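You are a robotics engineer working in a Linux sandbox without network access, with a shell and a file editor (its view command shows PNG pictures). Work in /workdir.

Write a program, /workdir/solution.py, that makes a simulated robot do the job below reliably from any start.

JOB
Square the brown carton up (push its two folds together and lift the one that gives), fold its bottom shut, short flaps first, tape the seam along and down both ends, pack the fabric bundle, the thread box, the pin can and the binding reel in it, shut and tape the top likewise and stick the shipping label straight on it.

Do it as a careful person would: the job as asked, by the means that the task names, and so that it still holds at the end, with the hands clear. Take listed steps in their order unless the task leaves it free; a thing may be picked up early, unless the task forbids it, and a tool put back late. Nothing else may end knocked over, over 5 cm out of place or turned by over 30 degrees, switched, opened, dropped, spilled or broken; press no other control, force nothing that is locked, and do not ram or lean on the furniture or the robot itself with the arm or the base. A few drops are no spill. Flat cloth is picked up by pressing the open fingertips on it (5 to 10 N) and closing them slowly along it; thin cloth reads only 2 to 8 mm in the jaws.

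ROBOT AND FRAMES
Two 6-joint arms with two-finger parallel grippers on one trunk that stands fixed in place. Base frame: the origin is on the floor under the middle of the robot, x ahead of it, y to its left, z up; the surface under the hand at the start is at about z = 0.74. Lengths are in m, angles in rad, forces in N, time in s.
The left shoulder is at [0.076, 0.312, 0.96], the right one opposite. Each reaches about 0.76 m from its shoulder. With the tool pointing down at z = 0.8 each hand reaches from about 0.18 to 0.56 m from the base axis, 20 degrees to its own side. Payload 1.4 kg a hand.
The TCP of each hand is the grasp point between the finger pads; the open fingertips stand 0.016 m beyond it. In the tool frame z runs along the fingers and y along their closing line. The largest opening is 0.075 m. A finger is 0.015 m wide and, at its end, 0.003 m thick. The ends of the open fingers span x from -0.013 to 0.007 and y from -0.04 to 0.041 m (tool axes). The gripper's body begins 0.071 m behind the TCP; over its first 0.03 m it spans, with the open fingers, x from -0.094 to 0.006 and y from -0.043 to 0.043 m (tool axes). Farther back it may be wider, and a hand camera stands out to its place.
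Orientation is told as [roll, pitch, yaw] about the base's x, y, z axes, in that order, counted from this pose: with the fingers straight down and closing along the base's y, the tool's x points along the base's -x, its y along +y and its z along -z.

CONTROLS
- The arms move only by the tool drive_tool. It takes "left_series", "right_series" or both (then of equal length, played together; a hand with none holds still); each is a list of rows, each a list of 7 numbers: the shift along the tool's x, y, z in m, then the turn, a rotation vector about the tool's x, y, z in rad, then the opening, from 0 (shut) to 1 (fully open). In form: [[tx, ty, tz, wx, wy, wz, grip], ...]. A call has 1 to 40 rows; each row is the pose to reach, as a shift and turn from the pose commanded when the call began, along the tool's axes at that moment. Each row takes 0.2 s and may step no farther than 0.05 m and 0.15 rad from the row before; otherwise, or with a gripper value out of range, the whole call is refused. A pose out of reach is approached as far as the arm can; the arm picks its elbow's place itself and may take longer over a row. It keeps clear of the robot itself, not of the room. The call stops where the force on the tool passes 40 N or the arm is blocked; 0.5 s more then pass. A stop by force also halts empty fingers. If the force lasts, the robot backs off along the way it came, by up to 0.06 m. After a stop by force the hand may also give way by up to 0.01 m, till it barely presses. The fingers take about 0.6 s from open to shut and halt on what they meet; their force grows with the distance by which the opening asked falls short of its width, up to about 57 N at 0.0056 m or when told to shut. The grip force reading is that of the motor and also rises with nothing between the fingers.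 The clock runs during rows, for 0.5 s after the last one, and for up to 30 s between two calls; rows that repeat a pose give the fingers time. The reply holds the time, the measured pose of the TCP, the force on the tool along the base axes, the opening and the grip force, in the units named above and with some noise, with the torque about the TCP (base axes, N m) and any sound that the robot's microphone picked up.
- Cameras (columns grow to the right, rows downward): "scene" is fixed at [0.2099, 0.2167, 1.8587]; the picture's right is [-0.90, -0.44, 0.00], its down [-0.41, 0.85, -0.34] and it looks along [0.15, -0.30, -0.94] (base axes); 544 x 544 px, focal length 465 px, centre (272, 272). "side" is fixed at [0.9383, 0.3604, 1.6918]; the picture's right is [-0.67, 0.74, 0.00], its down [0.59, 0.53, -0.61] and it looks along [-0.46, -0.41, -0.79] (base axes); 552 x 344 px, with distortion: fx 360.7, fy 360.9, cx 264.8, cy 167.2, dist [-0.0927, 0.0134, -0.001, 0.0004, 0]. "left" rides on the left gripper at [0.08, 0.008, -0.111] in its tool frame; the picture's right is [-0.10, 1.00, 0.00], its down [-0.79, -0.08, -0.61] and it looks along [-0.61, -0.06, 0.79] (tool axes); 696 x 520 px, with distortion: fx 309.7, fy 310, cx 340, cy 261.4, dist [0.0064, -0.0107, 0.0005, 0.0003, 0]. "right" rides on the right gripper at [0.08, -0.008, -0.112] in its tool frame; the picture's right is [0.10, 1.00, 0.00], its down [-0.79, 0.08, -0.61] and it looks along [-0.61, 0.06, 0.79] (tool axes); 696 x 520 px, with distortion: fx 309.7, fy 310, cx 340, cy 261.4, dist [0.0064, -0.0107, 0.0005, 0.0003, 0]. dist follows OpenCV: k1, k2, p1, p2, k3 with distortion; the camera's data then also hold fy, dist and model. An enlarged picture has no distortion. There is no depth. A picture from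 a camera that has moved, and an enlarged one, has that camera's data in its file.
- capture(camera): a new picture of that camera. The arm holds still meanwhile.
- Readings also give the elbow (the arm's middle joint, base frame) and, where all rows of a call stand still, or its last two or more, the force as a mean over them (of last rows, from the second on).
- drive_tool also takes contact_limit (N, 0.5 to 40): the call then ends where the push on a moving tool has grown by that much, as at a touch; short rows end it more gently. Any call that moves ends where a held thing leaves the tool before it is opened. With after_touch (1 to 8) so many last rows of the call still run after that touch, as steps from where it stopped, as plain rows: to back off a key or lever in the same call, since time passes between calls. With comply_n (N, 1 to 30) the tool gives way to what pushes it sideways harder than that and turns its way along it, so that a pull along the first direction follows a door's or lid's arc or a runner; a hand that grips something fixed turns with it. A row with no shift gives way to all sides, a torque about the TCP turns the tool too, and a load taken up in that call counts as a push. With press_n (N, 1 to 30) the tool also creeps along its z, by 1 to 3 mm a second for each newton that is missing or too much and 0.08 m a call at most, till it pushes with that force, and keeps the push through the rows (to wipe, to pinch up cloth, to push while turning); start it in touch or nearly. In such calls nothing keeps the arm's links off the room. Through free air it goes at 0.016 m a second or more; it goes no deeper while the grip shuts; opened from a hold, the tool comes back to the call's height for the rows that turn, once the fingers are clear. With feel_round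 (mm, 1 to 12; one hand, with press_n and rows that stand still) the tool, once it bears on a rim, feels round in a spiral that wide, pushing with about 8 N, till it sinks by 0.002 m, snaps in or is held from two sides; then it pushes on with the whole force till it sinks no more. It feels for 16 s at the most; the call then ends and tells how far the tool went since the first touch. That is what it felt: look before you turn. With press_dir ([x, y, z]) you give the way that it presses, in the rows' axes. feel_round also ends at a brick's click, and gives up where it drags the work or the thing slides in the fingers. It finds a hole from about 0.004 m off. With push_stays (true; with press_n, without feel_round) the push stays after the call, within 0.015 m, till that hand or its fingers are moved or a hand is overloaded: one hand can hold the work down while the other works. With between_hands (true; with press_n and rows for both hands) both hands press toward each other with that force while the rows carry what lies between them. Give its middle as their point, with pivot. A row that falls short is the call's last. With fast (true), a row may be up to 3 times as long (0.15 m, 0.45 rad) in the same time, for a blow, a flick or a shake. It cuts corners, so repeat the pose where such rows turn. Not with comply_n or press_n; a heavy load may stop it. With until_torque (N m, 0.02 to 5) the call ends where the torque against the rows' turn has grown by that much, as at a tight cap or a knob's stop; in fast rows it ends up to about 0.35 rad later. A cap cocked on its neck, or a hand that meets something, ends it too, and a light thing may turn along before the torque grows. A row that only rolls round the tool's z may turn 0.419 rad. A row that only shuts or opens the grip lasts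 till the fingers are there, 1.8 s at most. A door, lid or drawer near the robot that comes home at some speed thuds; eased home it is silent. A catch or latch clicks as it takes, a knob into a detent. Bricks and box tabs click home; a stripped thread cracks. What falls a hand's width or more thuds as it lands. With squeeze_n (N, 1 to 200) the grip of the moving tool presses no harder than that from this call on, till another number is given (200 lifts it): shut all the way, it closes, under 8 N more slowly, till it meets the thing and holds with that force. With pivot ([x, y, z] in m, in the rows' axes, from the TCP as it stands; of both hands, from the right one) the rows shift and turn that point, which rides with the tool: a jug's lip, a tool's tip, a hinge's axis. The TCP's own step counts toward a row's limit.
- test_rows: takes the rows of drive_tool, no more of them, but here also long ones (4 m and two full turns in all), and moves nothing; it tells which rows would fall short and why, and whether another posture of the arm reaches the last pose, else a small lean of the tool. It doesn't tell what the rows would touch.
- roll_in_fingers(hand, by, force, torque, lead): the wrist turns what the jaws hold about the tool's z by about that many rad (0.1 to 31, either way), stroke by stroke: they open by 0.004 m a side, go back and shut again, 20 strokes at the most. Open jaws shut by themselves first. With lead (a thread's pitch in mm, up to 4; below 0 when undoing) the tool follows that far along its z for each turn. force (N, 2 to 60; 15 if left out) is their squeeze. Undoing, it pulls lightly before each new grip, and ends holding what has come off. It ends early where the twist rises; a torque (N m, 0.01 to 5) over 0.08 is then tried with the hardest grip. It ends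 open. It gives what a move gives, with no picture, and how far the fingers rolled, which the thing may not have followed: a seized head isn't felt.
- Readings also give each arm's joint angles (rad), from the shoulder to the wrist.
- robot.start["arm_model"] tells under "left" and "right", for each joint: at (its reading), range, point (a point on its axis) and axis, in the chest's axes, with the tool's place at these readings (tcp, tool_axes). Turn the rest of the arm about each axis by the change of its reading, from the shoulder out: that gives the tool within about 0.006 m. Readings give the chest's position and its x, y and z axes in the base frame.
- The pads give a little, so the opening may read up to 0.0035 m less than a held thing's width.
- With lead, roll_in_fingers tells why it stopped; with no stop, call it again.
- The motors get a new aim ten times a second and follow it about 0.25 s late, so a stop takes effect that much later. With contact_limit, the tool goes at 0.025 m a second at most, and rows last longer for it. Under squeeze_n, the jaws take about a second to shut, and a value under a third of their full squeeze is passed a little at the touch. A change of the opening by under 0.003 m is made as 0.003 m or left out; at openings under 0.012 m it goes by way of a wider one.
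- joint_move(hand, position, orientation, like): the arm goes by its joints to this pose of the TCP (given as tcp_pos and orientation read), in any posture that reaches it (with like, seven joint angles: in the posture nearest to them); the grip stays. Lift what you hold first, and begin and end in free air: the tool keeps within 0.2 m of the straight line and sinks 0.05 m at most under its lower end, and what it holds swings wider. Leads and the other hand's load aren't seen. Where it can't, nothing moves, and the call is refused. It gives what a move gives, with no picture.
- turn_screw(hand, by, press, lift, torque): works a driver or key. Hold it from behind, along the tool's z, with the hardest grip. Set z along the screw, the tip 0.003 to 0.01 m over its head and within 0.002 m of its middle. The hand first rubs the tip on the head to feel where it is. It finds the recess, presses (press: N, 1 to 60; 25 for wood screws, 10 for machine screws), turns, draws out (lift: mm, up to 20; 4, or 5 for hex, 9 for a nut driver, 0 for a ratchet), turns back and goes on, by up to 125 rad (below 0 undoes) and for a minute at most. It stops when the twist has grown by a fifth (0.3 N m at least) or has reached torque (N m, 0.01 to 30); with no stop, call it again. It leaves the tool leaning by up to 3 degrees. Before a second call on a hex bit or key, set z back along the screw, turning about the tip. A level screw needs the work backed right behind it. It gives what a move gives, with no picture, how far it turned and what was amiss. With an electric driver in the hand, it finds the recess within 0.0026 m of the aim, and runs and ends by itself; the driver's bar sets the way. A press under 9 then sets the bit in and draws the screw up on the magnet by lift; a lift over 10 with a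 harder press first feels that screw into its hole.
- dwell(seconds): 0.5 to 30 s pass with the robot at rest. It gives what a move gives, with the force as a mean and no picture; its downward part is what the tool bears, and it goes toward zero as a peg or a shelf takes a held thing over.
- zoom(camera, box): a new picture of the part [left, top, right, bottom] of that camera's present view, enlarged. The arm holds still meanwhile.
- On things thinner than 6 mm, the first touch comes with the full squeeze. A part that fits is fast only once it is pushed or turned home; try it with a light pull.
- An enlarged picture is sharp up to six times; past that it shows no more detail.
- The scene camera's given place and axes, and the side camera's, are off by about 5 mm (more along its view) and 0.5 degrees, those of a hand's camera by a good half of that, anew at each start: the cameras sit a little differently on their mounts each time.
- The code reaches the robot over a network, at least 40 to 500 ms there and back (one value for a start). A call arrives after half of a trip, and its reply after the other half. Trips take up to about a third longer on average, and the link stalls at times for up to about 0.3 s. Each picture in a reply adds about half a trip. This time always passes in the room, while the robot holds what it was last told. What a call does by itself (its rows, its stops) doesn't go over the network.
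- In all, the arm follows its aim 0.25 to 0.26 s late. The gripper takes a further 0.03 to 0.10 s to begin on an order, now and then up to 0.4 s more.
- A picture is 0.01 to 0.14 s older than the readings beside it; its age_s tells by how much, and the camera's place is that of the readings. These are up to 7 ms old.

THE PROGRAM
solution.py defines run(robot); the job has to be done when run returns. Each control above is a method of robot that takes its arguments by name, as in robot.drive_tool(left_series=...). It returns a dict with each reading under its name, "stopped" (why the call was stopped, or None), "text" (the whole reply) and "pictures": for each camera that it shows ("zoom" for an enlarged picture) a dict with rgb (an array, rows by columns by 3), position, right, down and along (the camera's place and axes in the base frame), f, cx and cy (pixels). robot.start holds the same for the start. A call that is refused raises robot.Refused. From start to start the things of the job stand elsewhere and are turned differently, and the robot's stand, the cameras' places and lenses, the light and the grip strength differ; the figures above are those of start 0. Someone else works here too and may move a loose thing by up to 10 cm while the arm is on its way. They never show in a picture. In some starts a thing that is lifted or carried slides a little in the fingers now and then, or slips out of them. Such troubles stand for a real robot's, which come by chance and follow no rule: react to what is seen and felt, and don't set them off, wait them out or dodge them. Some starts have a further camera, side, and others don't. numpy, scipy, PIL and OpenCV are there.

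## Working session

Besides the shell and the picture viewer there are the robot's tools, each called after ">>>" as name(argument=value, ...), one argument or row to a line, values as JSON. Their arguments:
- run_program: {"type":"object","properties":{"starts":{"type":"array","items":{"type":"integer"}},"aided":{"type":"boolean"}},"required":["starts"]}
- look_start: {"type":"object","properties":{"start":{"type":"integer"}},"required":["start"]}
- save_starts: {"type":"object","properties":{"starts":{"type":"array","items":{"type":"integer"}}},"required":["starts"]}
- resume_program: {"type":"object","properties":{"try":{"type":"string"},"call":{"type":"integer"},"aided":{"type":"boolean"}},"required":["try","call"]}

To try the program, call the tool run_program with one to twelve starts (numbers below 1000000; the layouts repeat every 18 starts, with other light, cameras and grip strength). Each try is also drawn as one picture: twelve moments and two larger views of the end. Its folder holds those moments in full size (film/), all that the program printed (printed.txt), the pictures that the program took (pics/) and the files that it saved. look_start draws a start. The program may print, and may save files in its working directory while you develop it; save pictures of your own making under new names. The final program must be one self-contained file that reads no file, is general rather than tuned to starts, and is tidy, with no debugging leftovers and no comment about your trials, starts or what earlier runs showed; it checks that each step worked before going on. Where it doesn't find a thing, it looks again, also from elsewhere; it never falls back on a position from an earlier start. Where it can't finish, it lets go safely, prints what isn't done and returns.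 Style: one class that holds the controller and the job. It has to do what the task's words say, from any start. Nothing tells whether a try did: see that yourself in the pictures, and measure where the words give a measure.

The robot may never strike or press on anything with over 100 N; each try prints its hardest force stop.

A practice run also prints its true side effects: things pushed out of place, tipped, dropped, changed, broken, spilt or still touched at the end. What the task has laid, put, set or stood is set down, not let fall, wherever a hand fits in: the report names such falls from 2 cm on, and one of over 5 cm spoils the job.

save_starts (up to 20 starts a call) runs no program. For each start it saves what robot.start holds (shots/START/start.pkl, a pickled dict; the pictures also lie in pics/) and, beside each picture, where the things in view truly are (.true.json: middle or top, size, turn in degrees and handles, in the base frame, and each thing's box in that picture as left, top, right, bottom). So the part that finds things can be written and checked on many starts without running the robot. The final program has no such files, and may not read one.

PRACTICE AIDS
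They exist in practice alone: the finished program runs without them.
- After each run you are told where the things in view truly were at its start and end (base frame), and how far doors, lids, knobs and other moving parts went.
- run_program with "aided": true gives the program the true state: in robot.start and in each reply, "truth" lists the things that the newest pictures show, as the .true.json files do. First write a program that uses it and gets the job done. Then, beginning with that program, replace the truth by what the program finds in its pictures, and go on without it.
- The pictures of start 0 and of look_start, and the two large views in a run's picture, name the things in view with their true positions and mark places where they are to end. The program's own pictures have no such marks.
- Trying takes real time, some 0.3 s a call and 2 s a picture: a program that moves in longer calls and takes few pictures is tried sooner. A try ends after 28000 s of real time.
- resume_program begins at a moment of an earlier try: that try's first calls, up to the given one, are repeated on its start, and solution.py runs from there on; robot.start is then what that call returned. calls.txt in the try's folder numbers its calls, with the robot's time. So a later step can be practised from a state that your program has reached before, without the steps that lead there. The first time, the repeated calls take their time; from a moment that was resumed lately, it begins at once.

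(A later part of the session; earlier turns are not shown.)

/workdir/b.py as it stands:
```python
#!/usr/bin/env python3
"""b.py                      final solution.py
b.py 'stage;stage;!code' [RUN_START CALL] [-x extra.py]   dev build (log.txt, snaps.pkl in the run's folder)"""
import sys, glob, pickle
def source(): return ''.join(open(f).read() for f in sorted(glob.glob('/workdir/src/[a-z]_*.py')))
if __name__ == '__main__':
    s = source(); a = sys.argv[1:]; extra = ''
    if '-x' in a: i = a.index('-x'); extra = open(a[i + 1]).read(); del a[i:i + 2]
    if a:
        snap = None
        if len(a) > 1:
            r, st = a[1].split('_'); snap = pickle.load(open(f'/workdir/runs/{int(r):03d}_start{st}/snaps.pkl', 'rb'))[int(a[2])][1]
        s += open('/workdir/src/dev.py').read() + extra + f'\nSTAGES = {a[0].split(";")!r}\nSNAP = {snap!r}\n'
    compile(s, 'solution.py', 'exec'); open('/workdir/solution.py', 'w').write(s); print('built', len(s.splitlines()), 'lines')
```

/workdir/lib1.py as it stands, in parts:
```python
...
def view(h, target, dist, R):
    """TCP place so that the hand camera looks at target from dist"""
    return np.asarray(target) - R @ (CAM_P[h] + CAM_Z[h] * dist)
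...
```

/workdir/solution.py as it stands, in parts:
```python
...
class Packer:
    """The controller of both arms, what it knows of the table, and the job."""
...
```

```bash
cd /workdir && export OMP_NUM_THREADS=1 && cat > x6.py <<'E'
_note6 = Packer.note
def note6(self, name, view, *a):
    return None if self.room is not None and view.p[2] > 1.45 else _note6(self, name, view, *a)
Packer.note = note6
E
Q=-q timeout 500 python3 dr.py '!job(self,"make_room")' 9 15 2>&1 | tail -4; python3 b.py '!job(self)' -x x6.py && python3 -c "import solution" && tail -5 solution.py
```

```text
9: 1041s open_carton/push margin left j6 -0.028; end_tape/roll arms 0.017
15: 1088s relocate/pick feeder left 0.011; pick/grip feeder left 0.011; open_carton/push margin left j6 0.035; end_tape/roll arms 0.016; end_tape/roll mast right 0.030
built 2116 lines
    return None if self.room is not None and view.p[2] > 1.45 else _note6(self, name, view, *a)
Packer.note = note6

STAGES = ['!job(self)']
SNAP = None
```

>>> run_program(
  starts=[207,213],
  aided=true,
)

```text
start 207: the program ran to its end; ended at 1532 s after 621 calls; force stops 0; side effects: none; picture: runs/095_start207/film.png
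truly, at the start (base frame, m): brown carton middle [0.456, 0.074, 0.742], turned -90.0 degrees; fabric bundle middle [0.356, 0.353, 0.756], turned -99.0 degrees; brown carton inside top [0.418, 0.074, 0.821], turned -90.0 degrees; thread box middle [0.44, 0.332, 0.755], turned 73.0 degrees; pin can middle [0.33, -0.262, 0.753], turned -1.0 degrees; binding reel middle [0.333, -0.344, 0.757], turned -143.0 degrees; shipping label middle [0.543, 0.277, 0.815], turned -90.0 degrees; brown carton back bottom flap middle [0.374, -0.082, 0.751], turned to 0.0 degrees (shut 90.0, open 0.0); brown carton front bottom flap middle [0.373, 0.074, 0.742], turned to 0.0 degrees (shut 90.0, open 0.0); brown carton back wall middle [0.457, -0.082, 0.751], turned to 178.0 degrees (shut 90.0, open 0.0); brown carton left bottom flap middle [0.376, 0.097, 0.748], turned to 0.0 degrees (shut 90.0, open 0.0); brown carton left wall middle [0.456, 0.098, 0.748], turned to 2.0 degrees (shut 90.0, open 0.0); brown carton back top flap middle [0.54, -0.081, 0.751], turned to 0.0 degrees (shut 90.0, open 0.0); label feeder middle [0.569, 0.277, 0.777], turned -90.0 degrees; brown carton left top flap middle [0.535, 0.098, 0.748], turned to 0.0 degrees (shut 90.0, open 0.0); brown carton front top flap middle [0.539, 0.075, 0.742], turned to 0.0 degrees (shut 90.0, open 0.0)
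truly, at the end (base frame, m): brown carton middle [0.53, -0.006, 0.785], turned -66.0 degrees; fabric bundle middle [0.477, 0.008, 0.763], turned 113.0 degrees; brown carton inside top [0.457, -0.038, 0.748], turned -66.0 degrees; thread box middle [0.413, -0.009, 0.762], turned -68.0 degrees; pin can middle [0.518, -0.077, 0.76], turned -67.0 degrees; binding reel middle [0.46, -0.091, 0.764], turned -31.0 degrees; shipping label middle [0.422, -0.049, 0.831], turned -156.0 degrees; red tape gun middle [0.447, -0.49, 0.769], turned 41.0 degrees
truly, parts that move: brown carton back bottom flap turns from 90 (shut) to 0 (open) degrees: 0 at the start, -7.8 to 90.3 on the way, 90 at the end; brown carton front bottom flap turns from 90 (shut) to 0 (open) degrees: 0 at the start, -3.3 to 90.3 on the way, 90 at the end; brown carton back wall turns from 90 (shut) to 0 (open) degrees: 178 at the start, 45 to 178 on the way, 90.3 at the end; brown carton left bottom flap turns from 90 (shut) to 0 (open) degrees: 0 at the start, 0 to 144.4 on the way, 89.7 at the end; brown carton left wall turns from 90 (shut) to 0 (open) degrees: 2 at the start, 2 to 135 on the way, 89.7 at the end; brown carton back top flap turns from 90 (shut) to 0 (open) degrees: 0 at the start, -6.6 to 90.3 on the way, 90.2 at the end; brown carton left top flap turns from 90 (shut) to 0 (open) degrees: 0 at the start, -1.5 to 123.6 on the way, 89.9 at the end; brown carton front top flap turns from 90 (shut) to 0 (open) degrees: 0 at the start, -14.5 to 90.3 on the way, 90.2 at the end
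tape 519 a thing has slipped out of the jaws
Trying again, as a thing has slipped out of the jaws.

start 213: the program ran to its end; ended at 1470 s after 594 calls; force stops 0; side effects: none; picture: runs/095_start213/film.png
truly, at the start (base frame, m): brown carton middle [0.459, -0.006, 0.742], turned -102.0 degrees; fabric bundle middle [0.628, 0.018, 0.756], turned 80.0 degrees; brown carton inside top [0.422, 0.002, 0.821], turned -102.0 degrees; thread box middle [0.497, 0.188, 0.755], turned -108.0 degrees; pin can middle [0.3, -0.307, 0.753], turned -102.0 degrees; binding reel middle [0.244, -0.455, 0.757], turned 177.0 degrees; shipping label middle [0.587, 0.174, 0.815], turned -102.0 degrees; brown carton back bottom flap middle [0.345, -0.141, 0.751], turned to 0.0 degrees (shut 90.0, open 0.0); brown carton back wall middle [0.427, -0.158, 0.751], turned to 178.0 degrees (shut 90.0, open 0.0); brown carton back top flap middle [0.508, -0.175, 0.751], turned to 0.0 degrees (shut 90.0, open 0.0); brown carton front bottom flap middle [0.378, 0.012, 0.742], turned to 0.0 degrees (shut 90.0, open 0.0); red tape gun middle [0.508, -0.398, 0.769], turned -2.0 degrees; brown carton left bottom flap middle [0.386, 0.034, 0.748], turned to 0.0 degrees (shut 90.0, open 0.0); brown carton left wall middle [0.464, 0.018, 0.748], turned to 2.0 degrees (shut 90.0, open 0.0); brown carton front top flap middle [0.541, -0.023, 0.742], turned to 0.0 degrees (shut 90.0, open 0.0); brown carton left top flap middle [0.542, 0.001, 0.748], turned to 0.0 degrees (shut 90.0, open 0.0)
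truly, at the end (base frame, m): brown carton middle [0.532, -0.073, 0.785], turned -69.0 degrees; fabric bundle middle [0.488, -0.055, 0.763], turned -70.0 degrees; brown carton inside top [0.458, -0.102, 0.748], turned -69.0 degrees; thread box middle [0.423, -0.068, 0.762], turned 109.0 degrees; pin can middle [0.518, -0.144, 0.76], turned -81.0 degrees; binding reel middle [0.457, -0.153, 0.764], turned -133.0 degrees; shipping label middle [0.422, -0.111, 0.831], turned -159.0 degrees; red tape gun middle [0.331, -0.517, 0.769], turned -110.0 degrees
truly, parts that move: brown carton back bottom flap turns from 90 (shut) to 0 (open) degrees: 0 at the start, -8.4 to 90.3 on the way, 90 at the end; brown carton back wall turns from 90 (shut) to 0 (open) degrees: 178 at the start, 45 to 178 on the way, 90.4 at the end; brown carton back top flap turns from 90 (shut) to 0 (open) degrees: 0 at the start, -6.2 to 90.3 on the way, 90.2 at the end; brown carton front bottom flap turns from 90 (shut) to 0 (open) degrees: 0 at the start, -6.5 to 90.3 on the way, 90 at the end; brown carton left bottom flap turns from 90 (shut) to 0 (open) degrees: 0 at the start, 0 to 143.2 on the way, 89.7 at the end; brown carton left wall turns from 90 (shut) to 0 (open) degrees: 2 at the start, 2 to 135 on the way, 89.6 at the end; brown carton front top flap turns from 90 (shut) to 0 (open) degrees: 0 at the start, -13.7 to 90.3 on the way, 90.2 at the end; brown carton left top flap turns from 90 (shut) to 0 (open) degrees: 0 at the start, -1.5 to 119.4 on the way, 89.9 at the end
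```

```bash
cd /workdir && export OMP_NUM_THREADS=1 && python3 b.py && for s in 207 213; do echo "== $s"; grep "SEEN [a-z]\|like\|FAILED\|SPOT" runs/095_start$s/log.txt | grep -v " None" | cut -c1-110 | tail -n +13 | awk '{printf "%s |", $0} NR%2==0{print ""}'; done; echo; grep -n "FAILED" -B14 -A14 runs/095_start207/log.txt | grep -v " None" | cut -c1-170
```

```text
built 1997 lines
== 207
66   SEEN thread box [433 331] y72 true [440 332 755] y73.0 t0 |69   SEEN pin can [322 -262] y90 true [330 -262 753] y-1.0 t0 |
72   SEEN binding reel [324 -347] y0 true [333 -344 757] y-143.0 t0 |75   SEEN tape gun [587 -298] y13 true [588 -299 769] y10.0 t0 |
  SPOT tape gun [420 -520] 40 6s |83   SEEN pin can [323 -263] y90 true [330 -262 753] y-1.0 t0 |
  SPOT pin can [540 -540] 90 1s |86   like 0.79 [-2 0 0] |
102   SEEN pin can [540 -543] y180 true [547 -540 753] y-2.0 t0 |110   SEEN tape gun [588 -299] y11 true [588 -299 769] y10.0 t0 |
  SPOT tape gun [420 -520] 40 5s |113   like 0.51 [2 2 0] |
236   SEEN tape gun [428 -491] y42 true [434 -495 769] y40.0 t0 |239   like 0.76 [0 2 0] |
320   SEEN fabric bundle [348 351] y80 true [356 353 756] y-99.0 t0 |323   like 0.88 [0 -2 0] |
343   SEEN thread box [435 331] y72 true [440 332 755] y73.0 t0 |351   SEEN thread box [434 331] y72 true [440 332 755] y73.0 t0 |
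363   SEEN thread box [408 430] y82 true [413 431 755] y83.0 t0 |366   like 0.92 [0 0 0] |
386   SEEN pin can [541 -542] y180 true [547 -540 753] y-2.0 t0 |394   SEEN pin can [541 -542] y180 true [547 -540 753] y-2.0 t0 |
  SPOT pin can [600 -340] -120 2s |397   like 0.94 [-2 -6 0] |
413   SEEN pin can [596 -339] y180 true [600 -336 753] y62.0 t0 |416   like 0.91 [0 -2 0] |
436   SEEN binding reel [323 -347] y0 true [333 -344 757] y-143.0 t0 |439   like 0.95 [0 2 0] |
513   SEEN tape gun [452 -481] y44 true [459 -487 769] y42.0 t0 |516   like 0.78 [0 2 0] |
FAILED RuntimeError('a thing has slipped out of the jaws') |536   SEEN tape gun [451 -495] y50 true [458 -499 769] y48.0 t0 |
539   like 0.74 [0 2 0] |594   SEEN shipping label [537 276] y-0 true [543 277 815] y-90.0 t0 |
== 213
66   SEEN thread box [491 194] y72 true [497 188 755] y-108.0 t0 |69   SEEN pin can [295 -306] y117 true [300 -307 753] y-102.0 t0 |
72   SEEN binding reel [239 -455] y0 true [244 -455 757] y177.0 t0 |75   SEEN tape gun [508 -400] y-1 true [508 -398 769] y-2.0 t0 |
  SPOT tape gun [320 -480] -110 6s |83   SEEN fabric bundle [621 25] y81 true [628 18 756] y80.0 t0 |
95   SEEN fabric bundle [501 65] y110 true [506 61 756] y110.0 t0 |103   SEEN thread box [492 193] y72 true [497 188 755] y-108.0 t0 |
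115   SEEN thread box [457 255] y80 true [464 250 755] y-100.0 t0 |123   SEEN fabric bundle [500 65] y110 true [506 61 756] y110.0 t0 |
  SPOT fabric bundle [560 340] 120 2s |126   like 0.86 [-2 0 0] |
142   SEEN fabric bundle [558 337] y120 true [569 333 756] y120.0 t0 |150   SEEN tape gun [508 -400] y-1 true [508 -398 769] y-2.0 t0 |
  SPOT tape gun [320 -480] -110 6s |153   like 0.58 [2 4 0] |
277   SEEN tape gun [328 -514] y-109 true [335 -507 769] y-111.0 t0 |280   like 0.80 [-2 4 0] |
362   SEEN fabric bundle [559 338] y121 true [569 333 756] y120.0 t0 |365   like 0.72 [0 -4 0] |
385   SEEN thread box [456 256] y80 true [464 250 755] y-100.0 t0 |388   like 0.79 [0 -2 0] |
408   SEEN pin can [294 -307] y90 true [300 -307 753] y-102.0 t0 |411   like 0.92 [-6 0 0] |
431   SEEN binding reel [239 -454] y0 true [244 -455 757] y177.0 t0 |434   like 0.93 [-4 2 0] |
508   SEEN tape gun [323 -526] y-108 true [330 -518 769] y-110.0 t0 |511   like 0.78 [0 4 0] |
567   SEEN shipping label [578 177] y-12 true [587 174 815] y-102.0 t0 |
375-498 travel  l[492 27 890] e[1 -2 2] r0 o0.6 r[385 -93 886] e[-1 2 -2] r0 o1.5 C[458 -44 785] y50 t90 s90 lb90 rb90 fb90 bb90 lt86 rt86 ft34 bt40 
376-499 press_long_flaps  l[460 -6 835] e[7 10 1] r2 o0.3 r[417 -55 834] e[-6 -5 0] r2 o1.6 C[458 -44 785] y50 t90 s90 lb90 rb90 fb90 bb90 lt90 rt90 ft90 bt90 
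377-500 press_long_flaps  l[483 18 889] e[0 -1 3] r0 o0.6 r[393 -85 885] e[-1 0 -1] r0 o1.5 C[458 -44 785] y50 t90 s90 lb90 rb90 fb90 bb90 lt87 rt87 ft47 bt47 
378-501 travel  l[174 544 991] e[0 -1 1] r0 o0.6 r[173 -543 989] e[-1 2 -1] r1 o1.5 C[458 -44 785] y50 t90 s90 lb90 rb90 fb90 bb90 lt87 rt87 ft47 bt47 
379-502   SEEN C[453 -47 785] y49.6 s90.0 up(47, 85, 47, 85) fit 0.82 true C[458 -44 785] y50 t90 s90 lb90 rb90 fb90 bb90 lt87 rt87 ft47 bt47 0s
380-== tape @506
381-512 travel  r[410 -431 951] e[-2 2 -2] r1 o74.7 C[458 -44 785] y50 t90 s90 lb90 rb90 fb90 bb90 lt87 rt87 ft47 bt47 
382-513   SEEN tape gun [452 -481] y44 true [459 -487 769] y42.0 t0
383-514 travel  r[176 -548 994] e[2 -3 4] r1 o74.7 C[458 -44 785] y50 t90 s90 lb90 rb90 fb90 bb90 lt87 rt87 ft47 bt47 
384-515 travel  r[429 -527 804] e[-1 1 1] r0 o59.7 C[458 -44 785] y50 t90 s90 lb90 rb90 fb90 bb90 lt87 rt87 ft47 bt47 
385-516   like 0.78 [0 2 0]
386-517 pick  r[430 -526 754] e[0 0 0] r0 o59.7 C[458 -44 785] y50 t90 s90 lb90 rb90 fb90 bb90 lt87 rt87 ft47 bt47 
387-518 grip  r[431 -526 752] e[1 -1 -1] r0 o21.9 C[458 -44 785] y50 t90 s90 lb90 rb90 fb90 bb90 lt87 rt87 ft47 bt47 
388-519 pick  r[440 -524 818] e[10 2 14] r3 o0.0 C[458 -44 785] y50 t90 s90 lb90 rb90 fb90 bb90 lt87 rt87 ft47 bt47 stopped in row 5 (right hand): the held thing left the
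389:FAILED RuntimeError('a thing has slipped out of the jaws')
390-520 let_go  r[434 -528 813] e[-7 -4 -5] r3 o15.0 C[458 -44 785] y50 t90 s90 lb90 rb90 fb90 bb90 lt87 rt87 ft47 bt47 
391-521 let_go  r[419 -535 858] e[-8 1 -17] r4 o15.0 C[458 -44 785] y50 t90 s90 lb90 rb90 fb90 bb90 lt87 rt87 ft47 bt47 
392-522 travel  l[175 547 992] e[1 2 2] r1 o0.6 r[174 -544 992] e[0 1 2] r4 o15.0 C[458 -44 785] y50 t90 s90 lb90 rb90 fb90 bb90 lt87 rt87 ft47 bt47 
393-523 anchor  l[174 547 992] e[0 2 2] r1 o0.6 C[458 -44 785] y50 t90 s90 lb90 rb90 fb90 bb90 lt87 rt87 ft47 bt47 
394-524 anchor  r[170 -543 990] e[-4 2 0] r1 o15.0 C[458 -44 785] y50 t90 s90 lb90 rb90 fb90 bb90 lt87 rt87 ft47 bt47 
395-525   SEEN C[453 -47 785] y49.6 s90.0 up(47, 85, 47, 85) fit 0.82 true C[458 -44 785] y50 t90 s90 lb90 rb90 fb90 bb90 lt87 rt87 ft47 bt47 0s
396-== tape @529
397-535 travel  r[432 -434 952] e[1 2 -1] r0 o75.0 C[458 -44 785] y50 t90 s90 lb90 rb90 fb90 bb90 lt87 rt87 ft47 bt47 
398-536   SEEN tape gun [451 -495] y50 true [458 -499 769] y48.0 t0
399-537 travel  r[173 -545 990] e[-1 0 0] r0 o75.0 C[458 -44 785] y50 t90 s90 lb90 rb90 fb90 bb90 lt87 rt87 ft47 bt47 
400-538 travel  r[436 -545 805] e[2 -1 1] r1 o58.9 C[458 -44 785] y50 t90 s90 lb90 rb90 fb90 bb90 lt87 rt87 ft47 bt47 
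401-539   like 0.74 [0 2 0]
402-540 pick  r[434 -541 754] e[-1 1 1] r0 o58.9 C[458 -44 785] y50 t90 s90 lb90 rb90 fb90 bb90 lt87 rt87 ft47 bt47 
403-541 grip  r[434 -541 753] e[0 0 -1] r0 o21.7 C[458 -44 785] y50 t90 s90 lb90 rb90 fb90 bb90 lt87 rt87 ft47 bt47 
```

```bash
cd /workdir && export OMP_NUM_THREADS=1 && python3 b.py && python3 lint.py | grep -v "no doc"; cp solution.py final_096.py && python3 -c "import solution" && tail -4 solution.py && grep -c "note6\|SNAP" solution.py
```

```text
built 1997 lines


def run(robot):
    Packer(robot).work()
0
```

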